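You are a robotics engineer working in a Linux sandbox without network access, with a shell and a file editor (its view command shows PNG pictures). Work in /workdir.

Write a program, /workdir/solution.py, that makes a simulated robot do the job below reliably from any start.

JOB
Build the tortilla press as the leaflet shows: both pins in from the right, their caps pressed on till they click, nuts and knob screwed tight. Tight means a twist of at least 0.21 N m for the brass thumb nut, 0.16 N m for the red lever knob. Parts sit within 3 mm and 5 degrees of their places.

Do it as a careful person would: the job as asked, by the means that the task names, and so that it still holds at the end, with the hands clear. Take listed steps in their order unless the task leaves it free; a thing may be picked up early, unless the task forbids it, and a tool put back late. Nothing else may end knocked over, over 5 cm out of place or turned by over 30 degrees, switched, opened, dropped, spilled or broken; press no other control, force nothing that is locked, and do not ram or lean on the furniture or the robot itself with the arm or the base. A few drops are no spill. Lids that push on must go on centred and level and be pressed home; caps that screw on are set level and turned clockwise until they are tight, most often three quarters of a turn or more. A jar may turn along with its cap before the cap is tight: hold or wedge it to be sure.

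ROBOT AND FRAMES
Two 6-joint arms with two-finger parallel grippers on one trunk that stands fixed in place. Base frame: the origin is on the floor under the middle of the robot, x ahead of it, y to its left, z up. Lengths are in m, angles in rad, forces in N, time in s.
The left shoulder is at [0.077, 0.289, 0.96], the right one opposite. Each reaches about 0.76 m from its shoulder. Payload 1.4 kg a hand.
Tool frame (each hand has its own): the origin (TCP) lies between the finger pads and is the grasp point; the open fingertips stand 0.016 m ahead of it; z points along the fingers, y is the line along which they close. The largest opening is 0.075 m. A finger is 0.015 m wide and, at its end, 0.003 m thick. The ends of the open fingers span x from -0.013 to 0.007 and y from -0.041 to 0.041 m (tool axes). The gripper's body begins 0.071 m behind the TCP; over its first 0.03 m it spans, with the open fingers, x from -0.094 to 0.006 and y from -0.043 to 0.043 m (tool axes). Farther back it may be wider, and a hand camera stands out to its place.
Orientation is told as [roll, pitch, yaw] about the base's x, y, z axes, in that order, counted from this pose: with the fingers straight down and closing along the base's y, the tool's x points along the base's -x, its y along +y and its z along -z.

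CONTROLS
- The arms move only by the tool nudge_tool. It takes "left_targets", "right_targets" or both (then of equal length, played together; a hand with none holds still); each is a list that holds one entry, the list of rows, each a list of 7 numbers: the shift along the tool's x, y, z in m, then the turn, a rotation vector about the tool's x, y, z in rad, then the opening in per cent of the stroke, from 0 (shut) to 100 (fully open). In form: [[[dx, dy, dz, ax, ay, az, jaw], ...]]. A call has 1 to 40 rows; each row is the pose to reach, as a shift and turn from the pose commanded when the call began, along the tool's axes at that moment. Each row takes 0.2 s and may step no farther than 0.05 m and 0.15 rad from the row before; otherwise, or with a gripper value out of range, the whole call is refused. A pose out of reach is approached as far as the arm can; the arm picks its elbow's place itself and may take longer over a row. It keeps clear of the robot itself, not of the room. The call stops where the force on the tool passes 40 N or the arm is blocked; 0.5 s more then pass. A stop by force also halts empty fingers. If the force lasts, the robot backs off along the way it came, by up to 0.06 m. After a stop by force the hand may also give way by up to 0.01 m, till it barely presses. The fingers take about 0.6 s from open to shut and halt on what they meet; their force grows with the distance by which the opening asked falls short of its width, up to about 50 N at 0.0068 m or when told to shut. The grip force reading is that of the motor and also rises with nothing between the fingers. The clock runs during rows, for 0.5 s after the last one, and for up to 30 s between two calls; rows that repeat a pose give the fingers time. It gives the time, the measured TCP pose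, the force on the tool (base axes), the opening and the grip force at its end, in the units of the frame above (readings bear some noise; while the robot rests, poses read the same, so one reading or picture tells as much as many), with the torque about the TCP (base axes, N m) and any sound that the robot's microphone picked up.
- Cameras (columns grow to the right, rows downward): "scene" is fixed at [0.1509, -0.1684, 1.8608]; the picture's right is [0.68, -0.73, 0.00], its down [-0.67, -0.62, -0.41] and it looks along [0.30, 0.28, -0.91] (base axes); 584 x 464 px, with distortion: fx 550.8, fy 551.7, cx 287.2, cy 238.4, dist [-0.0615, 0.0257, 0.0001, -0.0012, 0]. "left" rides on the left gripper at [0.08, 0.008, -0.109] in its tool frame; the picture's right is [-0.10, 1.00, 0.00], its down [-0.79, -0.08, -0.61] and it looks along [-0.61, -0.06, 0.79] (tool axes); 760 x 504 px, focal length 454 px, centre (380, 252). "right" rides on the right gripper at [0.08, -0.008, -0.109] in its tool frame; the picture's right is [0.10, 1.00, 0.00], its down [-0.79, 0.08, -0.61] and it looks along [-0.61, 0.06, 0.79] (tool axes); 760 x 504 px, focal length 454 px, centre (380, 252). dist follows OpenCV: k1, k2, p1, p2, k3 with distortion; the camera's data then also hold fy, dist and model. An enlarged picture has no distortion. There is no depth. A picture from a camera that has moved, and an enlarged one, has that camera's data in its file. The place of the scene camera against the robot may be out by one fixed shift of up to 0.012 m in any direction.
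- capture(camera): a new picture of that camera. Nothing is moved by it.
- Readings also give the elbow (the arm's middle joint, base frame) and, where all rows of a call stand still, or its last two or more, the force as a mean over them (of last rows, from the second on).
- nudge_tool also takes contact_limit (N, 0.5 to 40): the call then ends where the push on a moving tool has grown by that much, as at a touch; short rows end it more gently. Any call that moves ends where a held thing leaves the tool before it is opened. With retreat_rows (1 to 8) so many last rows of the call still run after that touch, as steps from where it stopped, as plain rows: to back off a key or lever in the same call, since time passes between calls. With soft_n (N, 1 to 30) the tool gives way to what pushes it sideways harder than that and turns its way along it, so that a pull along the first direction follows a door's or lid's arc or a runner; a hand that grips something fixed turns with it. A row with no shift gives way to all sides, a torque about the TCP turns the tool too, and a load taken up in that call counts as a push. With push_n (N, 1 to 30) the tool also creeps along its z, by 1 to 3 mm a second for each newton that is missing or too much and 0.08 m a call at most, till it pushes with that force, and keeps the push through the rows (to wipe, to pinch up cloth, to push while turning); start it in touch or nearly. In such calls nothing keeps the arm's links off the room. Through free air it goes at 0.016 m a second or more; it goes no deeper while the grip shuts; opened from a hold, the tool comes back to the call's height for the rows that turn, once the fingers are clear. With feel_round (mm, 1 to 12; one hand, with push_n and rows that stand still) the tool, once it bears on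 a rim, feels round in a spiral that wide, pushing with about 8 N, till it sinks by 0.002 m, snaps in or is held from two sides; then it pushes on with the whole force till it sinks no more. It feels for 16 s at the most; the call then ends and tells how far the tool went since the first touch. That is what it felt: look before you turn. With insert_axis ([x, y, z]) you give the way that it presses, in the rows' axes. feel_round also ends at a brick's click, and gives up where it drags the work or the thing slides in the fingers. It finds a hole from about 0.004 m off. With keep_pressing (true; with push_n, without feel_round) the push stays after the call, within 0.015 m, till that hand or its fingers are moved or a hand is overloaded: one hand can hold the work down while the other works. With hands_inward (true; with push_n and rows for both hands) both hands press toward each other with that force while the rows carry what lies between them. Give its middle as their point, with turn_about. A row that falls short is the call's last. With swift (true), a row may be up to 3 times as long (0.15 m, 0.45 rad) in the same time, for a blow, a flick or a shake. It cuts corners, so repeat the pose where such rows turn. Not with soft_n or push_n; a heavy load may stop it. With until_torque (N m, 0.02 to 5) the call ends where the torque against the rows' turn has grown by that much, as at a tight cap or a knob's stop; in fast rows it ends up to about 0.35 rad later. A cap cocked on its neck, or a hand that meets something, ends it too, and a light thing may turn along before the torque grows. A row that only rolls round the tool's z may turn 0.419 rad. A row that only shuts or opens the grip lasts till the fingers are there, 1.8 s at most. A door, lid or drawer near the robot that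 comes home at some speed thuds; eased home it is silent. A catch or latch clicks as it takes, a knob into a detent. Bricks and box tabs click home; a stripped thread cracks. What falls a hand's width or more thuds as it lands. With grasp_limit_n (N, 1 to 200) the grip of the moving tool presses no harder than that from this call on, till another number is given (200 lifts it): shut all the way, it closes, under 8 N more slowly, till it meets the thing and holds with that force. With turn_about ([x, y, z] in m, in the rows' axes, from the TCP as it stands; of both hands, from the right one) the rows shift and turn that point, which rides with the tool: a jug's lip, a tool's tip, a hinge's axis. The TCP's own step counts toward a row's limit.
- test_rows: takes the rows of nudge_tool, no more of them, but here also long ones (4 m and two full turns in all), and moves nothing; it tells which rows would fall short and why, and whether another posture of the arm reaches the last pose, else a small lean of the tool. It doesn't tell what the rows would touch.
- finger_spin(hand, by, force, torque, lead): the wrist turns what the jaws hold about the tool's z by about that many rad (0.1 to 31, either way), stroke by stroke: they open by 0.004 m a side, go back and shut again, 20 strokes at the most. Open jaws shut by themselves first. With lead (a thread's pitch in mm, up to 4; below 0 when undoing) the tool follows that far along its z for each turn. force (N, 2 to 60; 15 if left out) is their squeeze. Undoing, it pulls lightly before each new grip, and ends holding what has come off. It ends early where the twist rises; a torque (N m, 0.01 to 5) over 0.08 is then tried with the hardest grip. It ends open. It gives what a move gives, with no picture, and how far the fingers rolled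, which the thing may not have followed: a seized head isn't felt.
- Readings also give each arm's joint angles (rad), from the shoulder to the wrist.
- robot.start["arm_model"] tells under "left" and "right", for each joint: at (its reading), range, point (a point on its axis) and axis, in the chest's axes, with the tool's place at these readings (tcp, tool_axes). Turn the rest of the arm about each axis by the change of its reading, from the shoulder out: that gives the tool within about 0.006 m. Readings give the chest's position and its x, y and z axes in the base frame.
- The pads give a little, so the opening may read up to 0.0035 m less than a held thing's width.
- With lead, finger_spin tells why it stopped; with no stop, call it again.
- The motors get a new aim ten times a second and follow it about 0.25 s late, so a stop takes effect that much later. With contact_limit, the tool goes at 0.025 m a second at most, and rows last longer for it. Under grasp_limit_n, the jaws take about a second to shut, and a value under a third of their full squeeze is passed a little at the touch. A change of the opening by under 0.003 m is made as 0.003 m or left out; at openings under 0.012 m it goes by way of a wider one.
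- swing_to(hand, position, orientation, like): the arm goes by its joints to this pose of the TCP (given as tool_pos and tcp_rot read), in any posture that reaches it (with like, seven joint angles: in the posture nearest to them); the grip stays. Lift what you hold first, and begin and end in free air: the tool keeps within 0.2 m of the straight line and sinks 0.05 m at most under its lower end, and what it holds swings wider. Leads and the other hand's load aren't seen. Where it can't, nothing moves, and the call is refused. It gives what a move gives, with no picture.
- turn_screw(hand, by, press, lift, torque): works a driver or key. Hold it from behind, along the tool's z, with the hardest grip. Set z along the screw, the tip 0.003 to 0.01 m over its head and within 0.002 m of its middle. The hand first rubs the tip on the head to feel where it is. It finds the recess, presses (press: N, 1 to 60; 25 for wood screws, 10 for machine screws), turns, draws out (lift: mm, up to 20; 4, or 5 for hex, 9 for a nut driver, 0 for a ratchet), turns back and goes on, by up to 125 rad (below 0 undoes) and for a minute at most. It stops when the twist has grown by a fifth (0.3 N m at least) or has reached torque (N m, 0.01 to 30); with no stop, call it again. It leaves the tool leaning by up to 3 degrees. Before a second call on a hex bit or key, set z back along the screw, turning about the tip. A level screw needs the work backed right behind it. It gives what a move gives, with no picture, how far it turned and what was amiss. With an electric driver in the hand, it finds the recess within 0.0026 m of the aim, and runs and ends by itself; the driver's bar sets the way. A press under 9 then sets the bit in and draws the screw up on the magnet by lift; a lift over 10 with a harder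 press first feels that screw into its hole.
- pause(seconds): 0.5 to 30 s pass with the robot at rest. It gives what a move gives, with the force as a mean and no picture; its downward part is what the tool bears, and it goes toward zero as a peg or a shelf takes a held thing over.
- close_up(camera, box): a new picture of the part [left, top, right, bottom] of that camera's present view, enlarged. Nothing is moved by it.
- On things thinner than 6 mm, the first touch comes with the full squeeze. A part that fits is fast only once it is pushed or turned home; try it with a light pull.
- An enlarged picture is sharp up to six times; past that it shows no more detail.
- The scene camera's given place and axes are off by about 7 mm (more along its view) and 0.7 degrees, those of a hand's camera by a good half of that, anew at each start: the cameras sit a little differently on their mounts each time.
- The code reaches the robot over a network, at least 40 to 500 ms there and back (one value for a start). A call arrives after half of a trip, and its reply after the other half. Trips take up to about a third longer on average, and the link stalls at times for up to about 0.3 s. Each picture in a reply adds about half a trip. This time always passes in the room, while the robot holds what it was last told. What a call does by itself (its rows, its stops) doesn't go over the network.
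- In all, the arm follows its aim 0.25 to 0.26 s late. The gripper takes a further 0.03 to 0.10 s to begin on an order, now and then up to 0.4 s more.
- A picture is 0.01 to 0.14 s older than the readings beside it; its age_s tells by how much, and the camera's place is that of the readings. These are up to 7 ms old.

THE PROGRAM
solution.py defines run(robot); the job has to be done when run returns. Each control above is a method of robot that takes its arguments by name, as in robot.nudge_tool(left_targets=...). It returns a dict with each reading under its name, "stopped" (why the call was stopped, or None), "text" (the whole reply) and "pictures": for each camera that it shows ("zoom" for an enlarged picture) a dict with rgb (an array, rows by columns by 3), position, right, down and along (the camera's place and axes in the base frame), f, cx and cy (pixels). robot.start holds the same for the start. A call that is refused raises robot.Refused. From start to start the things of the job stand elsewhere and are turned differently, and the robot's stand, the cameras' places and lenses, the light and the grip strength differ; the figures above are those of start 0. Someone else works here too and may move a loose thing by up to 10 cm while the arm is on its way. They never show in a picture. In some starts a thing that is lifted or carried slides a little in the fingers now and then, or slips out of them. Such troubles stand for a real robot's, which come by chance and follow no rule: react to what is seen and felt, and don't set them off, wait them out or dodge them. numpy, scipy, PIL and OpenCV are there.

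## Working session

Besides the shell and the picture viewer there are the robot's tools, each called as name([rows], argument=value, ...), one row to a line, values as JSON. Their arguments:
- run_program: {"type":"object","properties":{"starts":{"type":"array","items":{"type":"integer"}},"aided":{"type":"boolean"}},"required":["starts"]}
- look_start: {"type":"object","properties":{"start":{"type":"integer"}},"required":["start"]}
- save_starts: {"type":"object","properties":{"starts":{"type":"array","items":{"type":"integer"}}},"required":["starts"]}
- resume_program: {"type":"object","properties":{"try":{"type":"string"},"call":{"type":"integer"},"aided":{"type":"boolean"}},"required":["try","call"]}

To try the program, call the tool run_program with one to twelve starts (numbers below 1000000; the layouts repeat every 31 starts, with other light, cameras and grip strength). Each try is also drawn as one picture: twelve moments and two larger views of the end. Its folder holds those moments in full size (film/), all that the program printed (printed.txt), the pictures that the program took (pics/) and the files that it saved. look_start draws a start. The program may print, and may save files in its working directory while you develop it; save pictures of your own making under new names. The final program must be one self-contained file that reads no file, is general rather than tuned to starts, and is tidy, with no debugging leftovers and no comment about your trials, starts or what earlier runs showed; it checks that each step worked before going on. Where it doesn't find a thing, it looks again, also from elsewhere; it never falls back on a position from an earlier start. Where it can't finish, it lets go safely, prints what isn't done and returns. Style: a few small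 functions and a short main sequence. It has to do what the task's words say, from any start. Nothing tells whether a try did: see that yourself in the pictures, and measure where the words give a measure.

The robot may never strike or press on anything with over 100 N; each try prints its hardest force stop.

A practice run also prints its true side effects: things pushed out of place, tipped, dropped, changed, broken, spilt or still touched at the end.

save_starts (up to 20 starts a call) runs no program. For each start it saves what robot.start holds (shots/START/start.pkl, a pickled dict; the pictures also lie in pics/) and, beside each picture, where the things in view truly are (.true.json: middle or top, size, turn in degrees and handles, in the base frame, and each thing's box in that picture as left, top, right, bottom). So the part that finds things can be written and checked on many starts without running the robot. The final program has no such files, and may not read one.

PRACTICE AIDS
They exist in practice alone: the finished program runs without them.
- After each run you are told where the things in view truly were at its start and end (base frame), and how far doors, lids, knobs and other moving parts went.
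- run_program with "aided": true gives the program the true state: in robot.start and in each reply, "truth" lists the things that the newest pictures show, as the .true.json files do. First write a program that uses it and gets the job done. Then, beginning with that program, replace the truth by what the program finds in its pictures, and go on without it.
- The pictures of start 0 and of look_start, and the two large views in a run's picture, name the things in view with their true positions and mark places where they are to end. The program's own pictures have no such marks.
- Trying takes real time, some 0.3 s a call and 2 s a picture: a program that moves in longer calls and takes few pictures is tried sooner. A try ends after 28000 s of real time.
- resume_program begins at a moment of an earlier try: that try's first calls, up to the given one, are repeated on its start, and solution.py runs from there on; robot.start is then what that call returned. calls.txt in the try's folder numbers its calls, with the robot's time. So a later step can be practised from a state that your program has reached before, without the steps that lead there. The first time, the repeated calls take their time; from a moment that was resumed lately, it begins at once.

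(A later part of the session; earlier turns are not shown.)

```bash
cd /workdir; cat src/k_join.py
```

```text
# ---------------------------------------------------------------- joining the parts

class Seat:
    """The place of a part on its mate, with the most force that it may take to get it there."""

    def __init__(self, part, mate, local, force, short=0.):
        self.part, self.mate, self.local, self.force = part, mate, local @ pose(short * Z), force
        self.entry = part.kind.entry - short

    def short(self, height):
        return Seat(self.part, self.mate, self.local, self.force, height)

    def pose(self, height=0.):
        return self.mate.pose @ self.local @ pose(height * Z)

    def tool(self, height, aside=(0, 0)):
        return self.pose(height) @ pose([*aside, 0]) @ inv(self.part.local)

    def lead(self):
        """The held part's leading point, in the tool's axes."""
        return place(self.part.local, self.part.kind.lead)

    def offset(self):
        """Where the part's leading point is, counted from where it belongs."""
        return place(inv(self.pose()) @ self.part.pose, self.part.kind.lead) - self.part.kind.lead

    def match(self):
        """Gives the seat that like turn about its axis which the part has."""
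        kind, T = self.part.kind, inv(self.pose()) @ self.part.pose
        roll, step = np.arctan2(T[1, 0], T[0, 0]), 2 * np.pi / len(kind.likes)
        self.local = self.local @ spin(Z, roll if kind.is_round else round(roll / step) * step)

    def doubt(self, view=None, solids=()):
        """How far across the seat the leading point may be off: as it is, or after a picture from a view."""
        things, axes = (self.part, self.mate), frame(place(self.part.pose, self.part.kind.lead), *self.pose()[:3, 1:3].T)
        rates = np.concatenate([adjoint(inv(axes)) @ thing.rates() for thing in things])
        cov = rates @ self.part.belief.cov @ rates.T + np.tile(spread(3, 1), (2, 2))
        for thing, rows in zip(things, np.split(np.eye(12), 2)) if view else ():
            edges, rows = Edges(view, thing.kind.shape, thing.pose, solids), adjoint(inv(thing.pose) @ axes) @ rows
            info, _ = edges.evidence(edges.trust * (norm(place(thing.pose, edges.at) - axes[:3, 3]) < .1), edges.trust)
            cov = cov @ inv(np.eye(12) + rows.T @ info @ rows @ cov)
        apart = np.eye(2, 12) - np.eye(2, 12, 6)
        return np.sqrt(np.linalg.eigvalsh(apart @ cov @ apart.T)[1])

    def holds(self, height, play=.004):
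        """Whether the part sits squarely in its seat, at most this far from home."""
        if not (self.part.known and self.mate.known):
            return False
        self.match()
        T, kind, above = inv(self.pose()) @ self.part.pose, self.part.kind, self.offset()[2]
        aside = place(T, np.maximum(kind.lead, [-1, -1, -above])) - kind.lead
        return -.004 < above < height and norm(aside[:2]) < play and norm(twist(T)[3:]) < (9 if kind.is_round else 4) * DEG

    def entered(self):
        return self.holds(self.entry - .004)

    def push(self, force):
        return wrench(place(self.part.pose, self.part.kind.centre), -force * self.pose()[:3, 2])

    def way(self, height):
        return [self.pose(h) for h in np.linspace(height, 0, 3 + int(height / .07))]

    def stations(self, cell, arms, height, grasps=None, *ignored):
        """The stations for taking the part home from a height, as if some other parts were not there."""
        return [Station(arm, self.part.kind, self.way(height), cell.obstacles(self.part, *ignored), BOARD + .003, grasps, self.force)
                for arm in arms]


def watch(cell, arm, seat):
    """Looks with the free hand's camera at the held part and its mate, from where that tells the most."""
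    watcher, part = arm.partner, seat.part
    focus = place(part.pose, part.kind.lead)
    sweeps = [solid for h in (0, seat.entry / 2) for solid in arm_solids(arm.side, joints_for(arm.side, seat.tool(h)), .075)]
    if watcher.grasp or not aim_camera(cell, watcher, viewpoints(watcher, focus, .3),
                                       lambda view, solids: -8 * np.log(seat.doubt(view, solids)), sweeps):
        return []
    return look(cell, watcher, part, focus=focus)


def approach(cell, arm, seat, gap, aside=(0, 0)):
    T = seat.tool(seat.entry + gap, aside)
    if clearance(arm, joints_for(arm.side, T), arm.width, cell.obstacles()).min() < -.004:
        raise Trouble(f"the {seat.part.name} sits badly in the fingers")
    arm.settle(T, MM, seat.lead())


def align(cell, arm, seat, views):
    """Lines the held part up with its seat, as seen from its own hand and from so many other sides or more."""
    seen = see_load(cell, arm)
    for count in range(views + 2):
        if count >= views and seat.doubt() < .0007:
            break
        seen += watch(cell, arm, seat)
        if seat.part in seen and set(seen) & set(cell.built):
            approach(cell, arm, seat, .007)
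    if seat.part not in seen or not (set(seen) & set(cell.built) or arm.partner.grasp):
        raise Trouble(f"the {seat.part.name} and the press do not show as expected")


def shove(arm, seat, height, force, aside=(0, 0)):
    """Pushes the held part toward a height over its seat. A hand that grips the mate pushes back and feels it slide."""
    brace, before = arm.partner, arm.partner.pose
    if brace.grasp:
        brace.follow([brace.target], push=-seat.push(force))
    arm.follow([joints_for(arm.side, seat.tool(height, aside))], push=seat.push(force))
    if brace.grasp:
        seat.mate.correct(np.r_[Z * ((brace.pose - before)[:3, 3] @ seat.mate.pose[:3, 2]), 0, 0, 0])
        seat.mate.doubt([0, 0, .3], 0, seat.mate.pose)


def ease_off(arm, seat, force):
    """Takes the push off both hands by turns, so that it never bears on the press."""
    for force in np.arange(force - 4, -4, -4).clip(0):
        for hand, way in ((arm, 1), (arm.partner, -1)):
            hand.follow([hand.joints], push=seat.push(way * force))


def drive(arm, seat, aside=(0, 0)):
    """Pushes the held part toward home in short steps, harder where it sticks; tells whether it got there."""
    force, free, braced = 0, arm.torque, arm.partner.grasp
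    while (height := seat.offset()[2]) > .0008:
        entering = height > seat.entry - .004
        if height > seat.entry - .03 and not force:
            arm.steer(seat.tool(height, aside), seat.lead(), .8)
        step = min(height + .001, .003 if entering else .006)
        shove(arm, seat, height - step, force, aside)
        check_load(arm, .1)
        if entering and norm(arm.torque - free) > .3:
            break
        if height - seat.offset()[2] > .3 * step:
            force = max(force - 1, 0)
        elif force < (7 if braced else 2 if entering else seat.force):
            force += 1 + force // 3
        else:
            break
    if braced:
        ease_off(arm, seat, force + 1)
    return seat.offset()[2] < .0025


def peck(cell, arm, seat):
    """Tries to get the held part into its seat, a little to the side where it does not go in at once."""
    for count, aside in enumerate(np.r_[np.zeros((2, 2)), place(spin(Z, np.arange(8) * 2.4), .0015 * X)[:, :2]]):
        align(cell, arm, seat, 1 if count else 2)
        approach(cell, arm, seat, .004, aside)
        drive(arm, seat, aside)
        cell.base.doubt([.7, .7, 0], [0, 0, .3])
        check_load(arm, .5)
        see_load(cell, arm)
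        if seat.offset()[2] < .002 or seat.offset()[2] < seat.entry - .004 and drive(arm, seat, aside):
            return
        arm.move(seat.tool(seat.entry + .007), .008)
        check_load(arm, .5)
    raise Trouble(f"the {seat.part.name} does not go into its place")


def bring(cell, seat, arms):
    """Clears the way to a seat and brings the part before it; gives the arm that holds it."""
    def plan(*ignored):
        return plan_fetch(cell, seat.part, seat.stations(cell, arms, seat.entry + .02, None, *ignored), *ignored)

    goal = fetch(cell, seat.part, lambda: make_room(cell, seat.part, seat.way(seat.entry + .02), plan))
    seat.local = seat.local @ carry(cell, goal)
    return goal.arm


def place_part(cell, seat, arms=None):
    arm = bring(cell, seat, arms or cell.arms)
    peck(cell, arm, seat)
    let_go(cell, arm, seat.mate)


def plan_regrasp(cell, seat, arms, *ignored):
    """How to grip a part that sticks in its seat, so that the hand can get it home; a pin by its head."""
    seat.match()
    stations = seat.stations(cell, arms, max(seat.offset()[2], 0), HEAD_GRASPS if seat.part.kind is LONG_PIN else None, *ignored)
    for station in stations if seat.part.kind.torque else ():
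        station.favour_long_strokes()
    return best_station(stations)


def room_to_regrasp(cell, seat, arms):
    return make_room(cell, seat.part, [seat.part.pose], partial(plan_regrasp, cell, seat, arms))


def regrasp(cell, seat, arms):
    """Grips a part in its seat, after making room if both hands are free; gives the arm that does."""
    legs = not any(arm.grasp for arm in cell.arms) and room_to_regrasp(cell, seat, arms) or plan_regrasp(cell, seat, arms)
    if not legs:
        raise Trouble(f"the {seat.part.name} is out of reach")
    ((station,), g), = legs
    take_hold(cell, station.arm, seat.part, station.grasps[g], seat.part.kind.likes[station.best_like(g)])
    return station.arm


def fit_pin(cell, seat):
    """The long pin is carried by its shaft, where it balances, and gripped anew for the second half of its way."""
    arm = cell.left_of_press().partner
    if not seat.entered():
        place_part(cell, seat.short(.085 * (seat.part.kind is LONG_PIN)), [arm])
    if seat.offset()[2] > .002:
        regrasp(cell, seat, [arm])
        take_over(arm, seat.part)
        see_load(cell, arm)
        drive(arm, seat)
        let_go(cell, arm, seat.mate)


def snap(cell, arm, seat):
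    """Presses the cap on ever harder till it clicks; if it does not, takes it off the pin and starts again."""
    for _ in range(3):
        if not seat.entered():
            peck(cell, arm, seat.short(.005))
        force = 0
        while force < seat.force + 6 and cell.clicks() == cell.caps():
            force += 3
            shove(arm, seat, seat.offset()[2] - MM, force)
        ease_off(arm, seat, force)
        if cell.clicks() > cell.caps():
            return
        arm.move(seat.tool(seat.entry + .007), .008)
        check_load(arm)
    raise Trouble(f"the {seat.part.name} does not click")


def press_cap(cell, seat, pin):
    """One hand brings the cap while the other holds the pin by its head and, in the end, pushes that home."""
    arm = cell.left_of_press()
    if seat.entered():
        take_over(regrasp(cell, seat, [arm]), seat.part)
    else:
        room_to_regrasp(cell, pin, [arm.partner])
        align(cell, bring(cell, seat, [arm]), seat, 2)
    brace = regrasp(cell, pin, [arm.partner])
    snap(cell, arm, seat)
    let_go(cell, arm, seat.mate)
    for force in (2, 4):
        brace.follow([brace.joints], push=pin.push(force))
    pin.part.local = pin.local
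    let_go(cell, brace)


def fit_cap(cell, seat):
    """The click tells that the cap is fast."""
    if cell.clicks() == cell.caps():
        press_cap(cell, seat, Seat(seat.mate, seat.mate.parent, seat.mate.local, seat.force))
    seat.part.attach(seat.mate, seat.pose(), spread(.3, .5))
    seat.mate.doubt([0, 0, 2], 0, seat.mate.pose)


def free_turn(cell, arm, seat, way):
    """How far the hand can turn round a part in its seat, from where it first gripped it."""
    angles = way * np.arange(72) * .05
    q = joints_for(arm.side, seat.part.pose @ spin(Z, angles) @ arm.grasp.tool)
    gaps = clearance(arm, q, arm.grasp.width + .008, cell.obstacles(seat.part) + arm.partner.solids()).min(1)
    free = (room(q - arm.errors[0]) > .13) & (gaps > min(gaps[0], 0) - .0015)
    return angles[np.argmin(np.r_[free[1:], False])]


def circling(arm, part, first, last, step, sunk=0.):
    """The joint angles that take the hand round a part from one angle to another."""
    poses = spin(Z, np.linspace(first, last, 20))
    poses[:, 2, 3] = np.linspace(0, -sunk, 20)
    return eased(joints_for(arm.side, part.pose @ poses @ arm.grasp.tool), step)[0]


def go_back(cell, arm, part, angle, first):
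    """Opens the fingers, turns back round the part and grips it again."""
    look(cell, arm, part)
    arm.follow(circling(arm, part, angle, first, .04), arm.grasp.width + .008)
    arm.grip(0)


def stroke(arm, seat, angle, turn):
    """Turns the part clockwise with a light push, and gives the twist that this takes in the end."""
    part, height = seat.part, max(seat.offset()[2], 0)
    sunk = min(turn * PITCH / (2 * np.pi), height)
    arm.follow(circling(arm, part, angle, angle - turn, .025, sunk)[1:], push=seat.push(2), rest=3)
    if abs(arm.width - arm.grasp.width + .001) > .004 or norm(arm.force) > 10 or arm.miss(tool_pose(arm.side, arm.target)) > .012:
        raise Trouble(f"the fingers have lost the {part.name}")
    part.attach(seat.mate, seat.pose(height - sunk), spread([.3, .3, 1.2], .3))
    seat.mate.doubt([.3, .3, 0], [0, 0, .3])
    return (arm.torque + np.cross((arm.pose - part.pose)[:3, 3], arm.force)) @ seat.pose()[:3, 2]


def tighten(cell, arm, seat, angle, twists, pace):
    """Turns stroke by stroke, in short ones once the twist rises, till that is well above what the part needs."""
    part, need = seat.part, seat.part.kind.torque
    for count in range(400):
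        rise = twists - np.clip(np.median(twists[:12]), .06, .1)
        if count and rise[-1] > need + .11 or count > 9 and rise[-10:].mean() > need + .03:
            return angle
        first, last = (free_turn(cell, arm, seat, way) for way in (1, -1))
        if first - last < .1:
            raise Trouble(f"there is no room to turn the {part.name}")
        if angle < last + min(.25, (first - last) / 2) or not count and len(twists) > 1:
            go_back(cell, arm, part, angle, first)
            angle = first
        slack = max(seat.offset()[2] - .0025, 0) * 2 * np.pi / PITCH
        turn = max(min(slack + (.06 if rise[-2:].max() > .07 else pace), angle - last), .03)
        twists.append(stroke(arm, seat, angle, turn))
        angle -= turn
    raise Trouble(f"the {part.name} does not get tight")


def centre_lever(cell, arm, knob):
    """Swings the lever by its knob to the middle of its play."""
    for _ in range(2):
        look(cell, arm, knob)
        aside = (inv(cell.base.pose) @ arm.pose @ inv(arm.grasp.tool))[1, 3]
        arm.move(pose(-aside * cell.base.pose[:3, 1]) @ arm.pose)
        knob.parent.doubt(0, [0, 0, 1.5], knob.parent.pose)


def screw_on(cell, seat):
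    """Sets a part on its thread and tightens it, then tries its tightness with a new grip."""
    if not seat.entered():
        place_part(cell, seat.short(THREAD))
        seat.part.doubt([0, 0, 2], 0)
    arm, angle, twists = regrasp(cell, seat, cell.arms), 0, [0]
    for pace in (.25, .1):
        angle = tighten(cell, arm, seat, angle, twists, pace)
    if seat.part.kind is KNOB:
        centre_lever(cell, arm, seat.part)
    let_go(cell, arm)
```

```bash
cd /workdir; cat src/l_main.py src/j_hand.py
```

```text
# ---------------------------------------------------------------- the job

def across(x, y, z):
    """The seat of a pin whose head is at this point on the right."""
    return frame(np.array([x, y, z]) * MM, X, -Y)


def cap_seat(pin):
    return pose((CAP.entry - pin.entry) * Z, np.pi * X)


STEPS = [("plate", "base", pose([0, 0, .0303]), 4, place_part),
         ("long pin", "base", across(95, -85, 42.1), 4, fit_pin),
         ("first cap", "long pin", cap_seat(LONG_PIN), 27, fit_cap),
         ("block", "plate", pose([.0261, 0, .0398]), 20, place_part),
         ("fork", "base", pose([-.11, 0, .0303]), 10, place_part),
         ("first nut", "base", pose([-.11, .068, .0423]), 3, screw_on),
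         ("second nut", "base", pose([-.11, -.068, .0423]), 3, screw_on),
         ("lever", "fork", pose([0, 0, .0742]), 4, place_part),
         ("short pin", "fork", across(0, -30, 75.5), 4, fit_pin),
         ("second cap", "short pin", cap_seat(SHORT_PIN), 27, fit_cap),
         ("knob", "lever", pose([.2287, 0, .0121]), 3, screw_on)]


def verify(cell, seat):
    """Looks whether a part has stayed in its place, and from then on counts it as part of the press."""
    part = seat.part
    for built in cell.built[1:]:
        built.doubt(.4, .15)
    if not inspect(cell, part, seat.pose()[:3, 3] if part.kind.is_round else None):
        raise Trouble(f"the {part.name} does not show in its place")
    if not seat.holds(.0025, .004 if part.kind.is_round else .002):
        raise Trouble(f"the {part.name} is not home")
    info = inv(spread(.7, min(.3, .4 * MM / part.kind.entry / DEG)))
    cell.belief.update(np.eye(len(cell.belief.cov))[part.slot], info, info @ twist(inv(part.local) @ seat.local))
    cell.built.append(part)


def free_hands(cell, seat):
    for arm in sorted(cell.arms, key=lambda arm: bool(arm.held)):
        with suppress(Trouble):
            check_load(arm)
        if arm.held and not (arm.held is seat.part and seat.entered()):
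            set_aside(cell, arm)
        elif arm.grasp:
            let_go(cell, arm, seat.mate)


def do_step(cell, seat, join):
    """Joins a part to the press; after any trouble, frees the hands, finds the press again and starts over, ever more differently."""
    for attempt in range(9):
        cell.passage = []
        for arm in cell.arms:
            arm.tries = attempt
        try:
            if attempt:
                free_hands(cell, seat)
                cell.base.doubt(*PUSH)
                locate(cell, cell.base)
                locate(cell, seat.part)
            join(cell, seat)
            return verify(cell, seat)
        except Exception as trouble:
            print(f"{seat.part.name}: {trouble}")
    with suppress(Trouble):
        free_hands(cell, seat)
    raise Trouble(f"the {seat.part.name} could not be fitted")


def run(robot):
    cell = Cell(robot)
    try:
        survey(cell)
        for name, mate, local, force, join in STEPS:
            if cell.parts[name] not in cell.built:
                do_step(cell, Seat(cell.parts[name], cell.parts[mate], local, force), join)
    except Exception as trouble:
        print(f"Stopped: {trouble}. Not done:", ", ".join(name for name, *_ in STEPS if cell.parts[name] not in cell.built))
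    for arm in cell.arms:
        with suppress(Trouble):
            park(cell, arm)

# ---------------------------------------------------------------- picking up and putting down

def underside(kind, T):
    return place(T, kind.shape.corners)[:, 2].min()


def table_station(cell, arm, part, T, *ignored):
    """The station for picking a part up from a pose, or putting it down there."""
    chocks = .0035 * (part.kind is CAP and part.cradled and T is part.pose)
    floor = underside(part.kind, T) + max(chocks, .001)
    return Station(arm, part.kind, [pose(.03 * Z) @ T, T], cell.obstacles(part, *ignored), floor)


def spot_under(part):
    """The point of the table under a part, and how far round it the table is known to be level."""
    return np.r_[place(part.pose, part.kind.centre)[:2], underside(part.kind, part.pose)], part.kind.shape.radius


def on_table(part):
    return bool(not part.cradled and underside(part.kind, part.pose) < BOARD + .01)


def resting_places(cell, part, *ignored):
    """Free poses in which the part can be put down for a while, each with an extra cost."""
    kind, plate, solids = part.kind, cell.parts["plate"], cell.obstacles(part, *ignored)
    points = [point for point, size in cell.spots + [spot_under(part)] * on_table(part) if size > .6 * kind.shape.radius]
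    if kind.shape.radius > .09 and not kind.is_round:
        points = [point + [x, y, 0] for point in points for x, y in product((0, -.04), (0, -.035, .035))]
    if plate in cell.built and kind is not LEVER:
        points += [place(plate.pose, [x, y, .022]) for x, y in product((-.045, -.012, .04), (-.052, .052))]
        points += [place(plate.pose, [x, 0, .0398]) for x in (-.056, -.04) if kind not in (LONG_PIN, SHORT_PIN)]
    if cell.parts["fork"] not in cell.built and kind.shape.radius < .04:
        points += [place(cell.base.pose, [-.108, y, .0303]) for y in (-.03, 0, .03)]
    for point, rest in product(points, part.rests):
        upright = abs(rest[2, 2]) > .9
        rest = pose(point - place(rest, kind.centre) * [1, 1, 0]) @ rest
        for k in range(1 if upright and kind.is_round else 12):
            T = spin(Z, k * np.pi / 6 + np.arctan2(*cell.base.pose[1::-1, 0]), point) @ rest
            cloud = place(T, kind.shape.skin) + MM * Z
            need = np.minimum(.7 * (cloud[:, 2] - point[2]), .007)
            if all((shape.distance(place(inv(P), cloud)) > need).all() for shape, P in nearby(solids, cloud)):
                yield 0 if upright else 2, T


def plan_fetch(cell, part, goals, *ignored):
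    """The legs of the cheapest way to bring a part to a goal, by up to two resting places, as if some parts were not there."""
    def both_arms(T):
        return [table_station(cell, arm, part, T, *ignored) for arm in cell.arms]

    def legs(starts, ends):
        return [[start, end] for start in starts for end in ends if start.arm is end.arm]

    starts = both_arms(part.pose)
    plans = [(0, [leg]) for leg in legs(starts, goals)]
    if best_plan(plans)[0] > 7 and len(goals) <= 2:
        rests = [(cost + 1, both_arms(T)) for cost, T in resting_places(cell, part, *ignored)]
        plans += [(cost, [first, last]) for cost, rest in rests for first in legs(starts, rest) for last in legs(rest, goals)]
        if not best_plan(plans)[1]:
            outs = [(cost, rest, leg) for cost, rest in rests for leg in legs(starts, rest) if best_plan([(0, [leg])])[1]]
            ins = [(cost, rest, leg) for cost, rest in rests for leg in legs(rest, goals) if best_plan([(0, [leg])])[1]]
            plans = [(a + b, [first, middle, last]) for (a, out, first), (b, back, last) in product(outs[:40], ins[:40])
                     for middle in legs(out, back)]
    return best_plan(plans)[1]


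def take_hold(cell, arm, part, grasp, like):
    """Closes the fingers on a part, steering by the hand's camera."""
    hold = like @ grasp.tool
    park(cell, arm.partner)
    travel(cell, arm, joints_for(arm.side, part.pose @ hold @ BACK), grasp.opening)
    arm.grasp = grasp
    for back in (.018, 0):
        if part not in look(cell, arm, part):
            raise Trouble(f"the {part.name} is not where it was")
        if back:
            arm.settle(part.pose @ hold @ pose(-back * Z), 1.5 * MM)
    for raised in range(part.cradled and part.kind is CAP, 4):
        arm.settle(pose(raised * .0015 * Z) @ part.pose @ hold, 1.2 * MM)
        off = twist(inv(arm.pose) @ part.pose @ hold) * [1, 0, 1, 0, 1, 0]
        arm.grasp = Grasp(hold @ inv(pose(off[:3], off[3:])), grasp.width, 0)
        arm.grip(0)
        excess = arm.width - grasp.width + .001
        if abs(excess) < .0025:
            return
        arm.grip(grasp.opening)
        if excess < 0:
            break
    if excess < .003 - grasp.width and not part.parent:
        part.lose(mistaken=True)
    raise Trouble(f"the fingers missed the {part.name}")


def take_over(arm, part):
    """From now on the part goes with the hand that has closed on it."""
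    part.attach(arm, arm.pose @ inv(arm.grasp.tool))
    part.doubt([1, .3, 1], [1, 2, 1], arm.pose @ pose(.008 * Z))
    arm.held = part


def pick_up(cell, part, station, g):
    arm, kind = station.arm, part.kind
    take_hold(cell, arm, part, station.grasps[g], kind.likes[station.best_like(g)])
    if part.cradled:
        cell.cradles.append((CRADLES[kind], part.pose))
    elif on_table(part) and abs(part.pose[2, 2]) > .995:
        cell.spots.append(spot_under(part))
    take_over(arm, part)
    part.cradled, arm.carrying = False, True
    start = arm.pose
    arm.move(pose(.012 * Z) @ start, .006)
    if arm.pose[2, 3] < start[2, 3] + .004:
        let_go(cell, arm)
        raise Trouble(f"the {part.name} is stuck")
    arm.move(pose(.035 * Z) @ start, .01)
    check_load(arm)


def see_load(cell, arm):
    """Looks at how the held part sits in the fingers."""
    for _ in range(3):
        seen = look(cell, arm, arm.held)
        if arm.held in seen:
            break
        check_load(arm)
        arm.held.doubt([3, .3, 3], [1, 6, 1], arm.pose @ pose(.008 * Z))
    return seen


def as_held(station):
    """The same station for the grasp that the hand now has, which may be less roomy than the one planned."""
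    arm, part = station.arm, station.arm.held
    return Station(arm, part.kind, station.poses, station.solids, station.floor,
                   [Grasp(inv(part.local), arm.grasp.width - .008, 0)], station.force, .004, station.extra)


def carry(cell, station):
    """Takes the held part to the first pose of a station, and gives the like turn of the part that suits it."""
    arm, part = station.arm, station.arm.held
    see_load(cell, arm)
    station = as_held(station)
    like = station.best_like(0)
    if like is None:
        raise Trouble(f"the {part.name} sits badly in the fingers")
    travel(cell, arm, station.q[0, like, 0])
    return part.kind.likes[like]


def let_go(cell, arm, mate=None):
    """Takes all load off the fingers, opens them and draws back."""
    part, arm.carrying = arm.held, False
    with suppress(Trouble):
        arm.follow([arm.joints])
    if part:
        part.attach(mate, part.pose, part_spread(part.kind, part.pose, 1, 1.5))
    opening, arm.held, arm.grasp = arm.grasp.opening, None, None
    arm.grip(opening)
    arm.move(arm.pose @ BACK, .012)


def put_down(cell, station):
    arm, part = station.arm, station.arm.held
    T = station.poses[-1] @ carry(cell, station)
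    see_load(cell, arm)
    arm.settle(pose(.008 * Z) @ T @ inv(part.local), 1.5 * MM)
    for depth in np.arange(9) * .003:
        arm.move(pose(-depth * Z) @ T @ inv(part.local), .004)
        if underside(part.kind, part.pose) - underside(part.kind, T) + depth > .0018:
            let_go(cell, arm)
            return part.doubt(2, 3)
    arm.move(pose(.05 * Z) @ arm.pose)
    raise Trouble(f"the {part.name} finds nothing to rest on")


def places_aside(cell, arms, part, passage=()):
    """The stations for putting a part down clear of a passage."""
    stations = []
    for cost, T in resting_places(cell, part):
        gap = gap_between(passage, [(part.kind.shape, T)]) if passage else 1
        for arm in arms if gap > .008 else ():
            stations.append(table_station(cell, arm, part, T))
            stations[-1].extra = cost + 5 * norm(T[:2, 3] - cell.origin[:2]) + 200 * max(.02 - gap, 0)
    return stations


def set_aside(cell, arm):
    """Puts the held part down wherever the grip that the hand has allows it."""
    legs = best_station([as_held(station) for station in places_aside(cell, [arm], arm.held)])
    if not legs:
        raise Trouble(f"there is no place to put the {arm.held.name} down")
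    park(cell, arm.partner)
    put_down(cell, legs[0][0][0])


def swept(part, legs):
    """The solids of a part and of the hand round it, all along the stations of a plan."""
    for station, g in ((station, g) for leg, g in legs for station in leg):
        yield from ((part.kind.shape, T) for T in station.poses)
        yield from (solid for q in station.q[g, station.best_like(g)] for solid in arm_solids(station.arm.side, q, .04)[:4])


def make_room(cell, part, poses, plan):
    """Puts aside the loose parts that stand in the way of a part or a plan for it. If there were none, gives the plan."""
    loose = {other: [(other.kind.shape, other.pose)] for other in cell.parts.values()
             if other.known and not other.parent and other not in (cell.base, part)}
    blocking = [other for other in loose if gap_between([(part.kind.shape, T) for T in poses], loose[other]) < .005]
    perched = [other for other in loose if other in blocking or underside(other.kind, other.pose) > BOARD + .015]
    for ignored in dict.fromkeys(map(tuple, (blocking, perched, loose))):
        if legs := plan(*ignored):
            break
    else:
        raise Trouble(f"no grasp brings the {part.name} to its place")
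    cell.passage += swept(part, legs)
    blocking = [other for other in ignored if gap_between(list(swept(part, legs)), loose[other]) < .02]
    for other in blocking:
        put_down(cell, fetch(cell, other, lambda: plan_fetch(cell, other, places_aside(cell, cell.arms, other, cell.passage))))
    return None if blocking else legs


def fetch(cell, part, plan):
    """Takes a part up for the last leg of a plan, which is made anew after each leg; gives the station where that ends."""
    for _ in range(5):
        locate(cell, part)
        if legs := plan():
            (start, end), g = legs[0]
            pick_up(cell, part, start, g)
            if len(legs) == 1:
                return end
            put_down(cell, end)
        elif legs is not None:
            break
    raise Trouble(f"the {part.name} could not be brought to another place")
```

```bash
cd /workdir; cat src/f_arm.py src/h_cell.py
```

```text
# ---------------------------------------------------------------- what is believed about parts and arms

class Belief:
    """The covariance of a Kalman filter, whose members keep their own means."""

    def __init__(self):
        self.cov, self.members = np.zeros((0, 0)), []

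    def add(self, member, cov):
        first = len(self.cov)
        self.cov = block_diag(self.cov, cov)
        self.members.append(member)
        return slice(first, len(self.cov))

    def fade(self, slot, keep, cov):
        self.cov[slot] *= keep
        self.cov[:, slot] *= keep
        self.cov[slot, slot] += cov

    def update(self, rates, info, pull):
        cross = self.cov @ rates.T
        gain = cross @ inv(np.eye(len(info)) + info @ rates @ cross)
        self.cov -= gain @ info @ cross.T
        self.cov = (self.cov + self.cov.T) / 2
        for member in self.members:
            member.correct((gain @ pull)[member.slot])


class Thing:
    """Something with a pose, counted from its parent (a part or a hand) or else from the robot's base."""

    def __init__(self, belief, name, kind=None):
        self.belief, self.name, self.kind = belief, name, kind
        self.parent, self.local, self.sure, self.strayed, self.last, self.not_at = None, None, False, False, None, []
        self.slot, self.cradled = belief.add(self, np.zeros((6, 6))), kind in CRADLES

    @property
    def pose(self):
        return self.parent.pose @ self.local if self.parent else self.local

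    @property
    def known(self):
        return self.local is not None and (not self.parent or self.parent.known)

    @property
    def middle(self):
        return place(self.pose, self.kind.shape.middle)

    @property
    def rests(self):
        return [*self.kind.rests, *self.kind.falls * self.strayed]

    def rates(self):
        rates = self.parent.rates() if self.parent else np.zeros((6, len(self.belief.cov)))
        rates[:, self.slot] += adjoint(self.pose)
        return rates

    def correct(self, change):
        if self.local is not None:
            self.local = nudged(self.local, change)

    def attach(self, parent, T, cov=np.zeros((6, 6))):
        self.parent, self.local = parent, inv(parent.pose) @ T if parent else T
        self.belief.fade(self.slot, 0, cov)

    def lose(self, mistaken=False):
        self.not_at, self.cradled = ([*self.not_at, self.middle], self.cradled and not self.strayed) if mistaken else ([], False)
        self.last, self.parent, self.local, self.sure, self.strayed = self.middle, None, None, False, True

    def doubt(self, shift, turn, axes=None):
        self.belief.fade(self.slot, 1, part_spread(self.kind, self.pose, shift, turn, axes))


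def part_spread(kind, T, shift, turn, axes=None):
    """Doubt about a part's pose, given in some axes (or the base's, at its middle), in the part's own axes."""
    A = adjoint(inv(T) @ (pose(place(T, kind.shape.middle)) if axes is None else axes))
    A[5] *= not kind.is_round
    return A @ spread(shift, turn) @ A.T


class Arm:
    """Each joint truly stands off its reading by an offset, a flex under torque, backlash and a changing rest."""
    known = True
    ERRORS = np.array([[0, -8, 0, 0, 0, 0], [0, 1, .1, 7, 6, 6], [1, 0, 0, 1.2, 1.7, .7], [0] * 6]) * 1e-3
    DOUBTS = np.array([[22, 14, 10, 28, 28, 55], [.5, .4, .6, 3, 5, 3], [.7, .3, .3, 1.5, 1.5, 1], [1.2, 1.2, 1.5, 3, 3, 3]]) * 1e-3

    def __init__(self, robot, side, belief):
        self.robot, self.side, self.belief = robot, side, belief
        self.errors, self.slot = self.ERRORS.copy(), belief.add(self, np.diag(self.DOUBTS.ravel() ** 2))
        self.q, self.target, self.goal, self.way, self.trim, self.push, self.outside = None, *np.zeros((6, 6))
        self.held, self.grasp, self.carrying, self.clicks, self.tries = None, None, False, 0, 0
        self.read(robot.start)
        self.command, self.adrift, self.jaw, self.partner = tool_pose(side, self.q), True, self.width, None
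        self.camera = Thing(belief, "camera")
        self.camera.attach(self, self.pose @ MOUNT[side], spread([2.8, 2.8, 3.8], .25))

    def read(self, reply):
        T = pose(reply[self.side + "_tool_pos"], Rotation.from_euler("xyz", reply[self.side + "_tcp_rot"]).as_rotvec())
        q = joints_for(self.side, T @ DOWN)
        if self.q is not None:
            keep = np.exp(-norm(q - self.q) / .25)
            self.errors[3] *= keep
            self.trim *= np.exp(-(norm(q - self.q) / .5) ** 2)
            self.belief.fade(slice(self.slot.stop - 6, self.slot.stop), keep, np.diag(self.DOUBTS[3] ** 2) * (1 - keep ** 2))
        self.q, self.width, self.reply = q, reply[self.side + "_grip_width"], reply
        self.force = reply[self.side + "_contact_force"] + (9.81 * self.held.kind.mass if self.carrying else 0) * Z
        self.torque, self.factors = np.array(reply[self.side + "_wrist_torque"]), self.error_factors(q, self.outside)
        self.correct(np.zeros(24))

    def error_factors(self, q, outside):
        torques = own_torques(self.side, q) + outside
        return np.array([np.ones(6), torques, np.clip(torques / .1 - self.way, -1, 1), np.ones(6)])

    def correct(self, change):
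        self.errors += change.reshape(4, 6)
        self.joints = self.q + (self.errors * self.factors).sum(0)
        self.pose = tool_pose(self.side, self.joints)

    def rates(self):
        rates = np.zeros((6, len(self.belief.cov)))
        rates[:, self.slot] = np.tile(joint_twists(self.side, self.joints).T, 4) * self.factors.ravel()
        return rates

    def room(self, T):
        return room(joints_for(self.side, T) - self.errors[0])

    def solids(self):
        return arm_solids(self.side, self.joints, self.width)

    def picture(self, focus=None, reach=.083):
        """A new picture, enlarged to show no more than some reach round a point."""
        point = Z if focus is None else place(inv(self.camera.pose), focus)
        share = View.f * reach / max(point[2], .01) / View.centre[1]
        if focus is None or share > .8:
            return Picture(self.robot.capture(camera=self.side)["pictures"][self.side], self.camera.pose)
        half = View.centre * max(share, .25)
        middle = np.clip(View(self.camera.pose).project(point), half, View.size - half)
        box = np.r_[middle - half, middle + half].round().astype(int).tolist()
        return Picture(self.robot.close_up(camera=self.side, box=box)["pictures"]["zoom"], self.camera.pose)

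    def aims(self, path, push):
        """The commands that bring the soft joints truly along a path, under the load and a growing push."""
        aims = []
        for k, q in enumerate(path, 1):
            load = -(self.push + (push - self.push) * k / len(path))
            if self.carrying:
                centre = place(tool_pose(self.side, q) @ self.held.local, self.held.kind.centre)
                load = load + wrench(centre, -9.81 * self.held.kind.mass * Z)
            moved = abs(q - self.goal) > .004
            self.way, self.goal = np.where(moved, np.sign(q - self.goal), self.way), np.where(moved, q, self.goal)
            self.outside = joint_twists(self.side, q) @ load
            reading = q - (self.errors * self.error_factors(q, self.outside)).sum(0)
            aims.append(reading - self.outside / STIFFNESS + FRICTION * self.way + self.trim)
        self.push, self.target = push, path[-1]
        return tool_pose(self.side, np.array(aims))

    def follow(self, path, jaw=None, push=np.zeros(6), rest=1):
        """Goes along a path of joint angles, one a row; jaw is the opening at its end, or for each row."""
        aims = self.aims(path, push)
        jaws = np.broadcast_to(self.jaw if jaw is None else jaw, len(aims))
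        rows = []
        for before, aim, self.jaw in zip([self.command, *aims], aims, jaws):
            step = twist(inv(before) @ aim)
            rows += [(T, self.jaw) for T in line(before, aim, int(max(norm(step[:3]) / .045, norm(step[3:]) / .14)) + 1)]
        rows += rows[-1:] * rest
        while rows:
            now, rows = rows[:40], rows[40:]
            targets = [[*twist(inv(self.command) @ T).tolist(), float(np.clip(jaw / .00075, 0, 100))] for T, jaw in now]
            reply = self.robot.nudge_tool(**{self.side + "_targets": [targets]})
            for arm in (self, self.partner):
                arm.read(reply)
            self.command = now[-1][0]
            self.clicks += "snap" in reply["text"]
            if reply["stopped"] or "out of reach" in reply["text"]:
                for arm in (self, self.partner) if reply["stopped"] else (self,):
                    arm.command, arm.adrift, arm.push = tool_pose(arm.side, arm.q), True, np.zeros(6)
                raise (Trouble if reply["stopped"] else FellShort)(f"the {self.side} arm was stopped")

    def move(self, T, speed=.02, **how):
        """Goes straight to a pose, at so many metres a row."""
        step = twist(inv(self.pose) @ T)
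        steps = int(max(norm(step[:3]) / speed, norm(step[3:]) / (5 * speed))) + 1
        self.follow(joints_for(self.side, line(self.pose, T, steps)), **how)

    def miss(self, T, point=(0, 0, .01)):
        """How far a point of the tool is from where it is in a pose, with a share for the turn."""
        return norm(place(self.pose, point) - place(T, point)) + .02 * norm(twist(inv(T) @ self.pose)[3:])

    def steer(self, T, point, gain):
        """Trims the commands by what a point of the tool has missed a pose; slight turns are left to the friction."""
        turn = twist(inv(self.pose) @ T)[3:]
        goal = self.pose @ pose(turn=turn - np.clip(turn, -.006, .006))
        goal[:3, 3] += place(T, point) - place(goal, point)
        self.trim = np.clip(self.trim + gain * (joints_for(self.side, goal) - self.joints), -.06, .06)

    def settle(self, T, within, point=(0, 0, .01)):
        """Goes to a pose, till a point of the tool has truly got there or the hand touches something."""
        for gain in (.8, .6, .5, .3):
            self.move(T)
            touching = norm(self.force) > 4.5
            if touching or self.miss(T, point) < within:
                break
            self.steer(T, point, gain)
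        if self.miss(T, point) > (.005 if touching else .009):
            raise Trouble(f"the {self.side} hand is held up by something")

    def grip(self, jaw):
        self.follow([self.joints], jaw, self.push, rest=3)

    def anchor(self):
        """In free air, makes the commanded pose known again."""
        T = self.command @ DOWN
        with suppress(self.robot.Refused):
            self.read(self.robot.swing_to(hand=self.side, position=T[:3, 3].tolist(), like=list(self.reply[self.side + "_joint angles"]),
                                          orientation=Rotation.from_matrix(T[:3, :3]).as_euler("xyz").tolist()))
            self.adrift = False

# ---------------------------------------------------------------- the work cell: travelling and looking

PATCH = Shape([((-110, -150, -1), (110, 150, 0), 0)], rings=[(2, (0, 0, 0), 70, 1)], grain=100)
PUSH = [5, 5, .3], [.3, .3, 2]
PARTS = [("base", BASE), ("plate", PLATE), ("lever", LEVER), ("block", BLOCK), ("fork", FORK),
         ("long pin", LONG_PIN), ("short pin", SHORT_PIN), ("knob", KNOB), ("first cap", CAP), ("second cap", CAP),
         ("first nut", NUT), ("second nut", NUT)]


class Cell:
    def __init__(self, robot):
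        self.belief = Belief()
        self.arms = left, right = [Arm(robot, side, self.belief) for side in SHOULDER]
        left.partner, right.partner = right, left
        self.parts = {name: Thing(self.belief, name, kind) for name, kind in PARTS}
        self.base, self.finger = self.parts["base"], Thing(self.belief, "finger")
        self.origin = np.array([.42, .12, TABLE])
        self.floor, self.cradles, self.spots, self.passage, self.built = BOARD + .07, [], [], [], [self.base]

    def left_of_press(self):
        return self.arms[int(self.base.pose[1, 1] < 0)]

    def clicks(self):
        return sum(arm.clicks for arm in self.arms)

    def caps(self):
        return sum(part.kind is CAP for part in self.built)

    def things(self, *but):
        return [(part.kind.shape, part.pose) for part in self.parts.values() if part.known and part not in but]

    def obstacles(self, *but):
        """The parts that lie still, the cradles, the robot's trunk and the zone behind the press where the leaflet stands."""
        held = [arm.held for arm in self.arms]
        return self.things(*but, *held) + self.cradles + [(TRUNK, np.eye(4)), (KEEP_OUT, pose(self.origin))]

    def around(self, arm):
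        other = arm.partner
        return self.obstacles() + other.solids() + ([(other.held.kind.shape, other.held.pose)] if other.held else [])


def travel(cell, arm, q, jaw=None):
    """Takes the arm through free air to a posture; closer past things if need be, and anew if it falls short."""
    for care in (1, .5, .3, .2):
        path = route(arm, q, max(jaw or 0, arm.width), cell.around(arm), cell.floor, care)
        if path is not None:
            if arm.adrift:
                arm.anchor()
            arm.trim *= 0
            with suppress(FellShort):
                arm.follow(path, jaw, rest=2)
                return check_load(arm)
    raise Trouble(f"no free way for the {arm.side} arm")


def check_load(arm, share=1.):
    """Allows for a slide of the held part, and notices its loss."""
    part = arm.held
    if part and arm.width < arm.grasp.width - .006:
        arm.held, arm.grasp, arm.carrying = None, None, False
        part.lose()
        raise Trouble(f"the {part.name} slipped out of the fingers")
    if part:
        part.doubt(share * np.array([1.5, .2, 1.5]), share * np.array([.5, 2.5, .5]), arm.pose @ pose(.008 * Z))


def park(cell, arm):
    home = np.array([.7 * np.sign(SHOULDER[arm.side][1]), -.1, 0, -.3, 0, 0])
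    if norm(arm.joints - home) > .2 and not arm.grasp:
        travel(cell, arm, home)


def aim_camera(cell, arm, views, rate, shunned=()):
    """Moves the arm to the best of some views that is free; tells whether there was one."""
    solids, rated = cell.around(arm), []
    for q, camera, merit in views:
        if len(rated) < 70 and (clearance(arm, q, arm.width, [*solids, *shunned], cell.floor, arm.held) > [.025, .06]).all():
            rated.append((merit + rate(View(camera), solids + hand_solids(tool_pose(arm.side, q), arm.width)[1:]), q))
    for _, q in sorted(rated, key=lambda view: -view[0])[:4]:
        if route(arm, q, arm.width, cell.around(arm), cell.floor) is not None:
            travel(cell, arm, q)
            return True
    return False


def blockers(cell, arm, thing):
    return cell.things(thing) + arm.solids()[1:4] + arm.partner.solids()


def track(cell, arm, picture, thing, shape=None):
    """Fits a thing to the arm's newest picture and, if it fits, learns from it. It may have been pushed a little."""
    picture.camera = arm.camera.pose
    rates = adjoint(inv(thing.pose)) @ (thing.rates() - arm.camera.rates())
    rates[5] *= not (thing.kind and thing.kind.is_round)
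    solids, prior = [] if shape else blockers(cell, arm, thing), rates @ cell.belief.cov @ rates.T
    fit = Fit(picture, shape or thing.kind.shape, thing.pose, prior, solids)
    if 0 < fit.merit < .5 and len(fit.edges.at) > 50 and thing.parent not in cell.arms:
        pushed = Fit(picture, thing.kind.shape, thing.pose, prior + part_spread(thing.kind, thing.pose, *PUSH), solids)
        if pushed.merit > max(fit.merit + .13, .5):
            fit = pushed
            (cell.base if thing in cell.built and thing.kind is not LEVER else thing).doubt(*PUSH)
    if fit.good and thing.kind is KNOB and not thing.sure:
        stem = place(fit.pose, KNOB_STEM)
        stem = picture.project(place(inv(picture.camera), stem[unhidden(stem, picture.camera[:3, 3], solids)]))
        fit.good = len(stem) < 8 or picture.paint_score(stem, RED) > .4
    if fit.good:
        cell.belief.update(rates, *fit.evidence())
    picture.camera = arm.camera.pose
    return fit


def look(cell, arm, *parts, focus=None):
    """Takes a picture and tells which parts of the press, and of those given, it shows (or hides) as expected."""
    picture = arm.picture(focus)
    fits = {part: track(cell, arm, picture, part) for part in dict.fromkeys([*cell.built, *parts])}
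    return [part for part, fit in fits.items() if fit.good or fit.hidden and part in parts]


def wide_look(cell, arm):
    """A whole picture, from which the camera's place on the hand and the arm's errors are learnt first."""
    picture = arm.picture()
    for s in BOTH if arm.width > .06 and not arm.held else ():
        cell.finger.attach(arm, arm.pose @ pose(s * arm.width / 2 * Y), spread(.3, .1))
        track(cell, arm, picture, cell.finger, FINGER_EDGES[s])
    if cell.base.known:
        track(cell, arm, picture, cell.base)
    picture.blank(arm.solids()[1:4], 20)
    picture.blank(arm.partner.solids(), 1)
    return picture


def sweep(cell, arm, x, y):
    """A whole picture of the table round a point, if the arm can take one."""
    focus = np.array([x, y, BOARD])
    with suppress(Trouble):
        park(cell, arm.partner)
        if aim_camera(cell, arm, viewpoints(arm, focus, .36, 4), showing(PATCH, pose(focus), focus, .17)):
            return [wide_look(cell, arm)]
    return []
```

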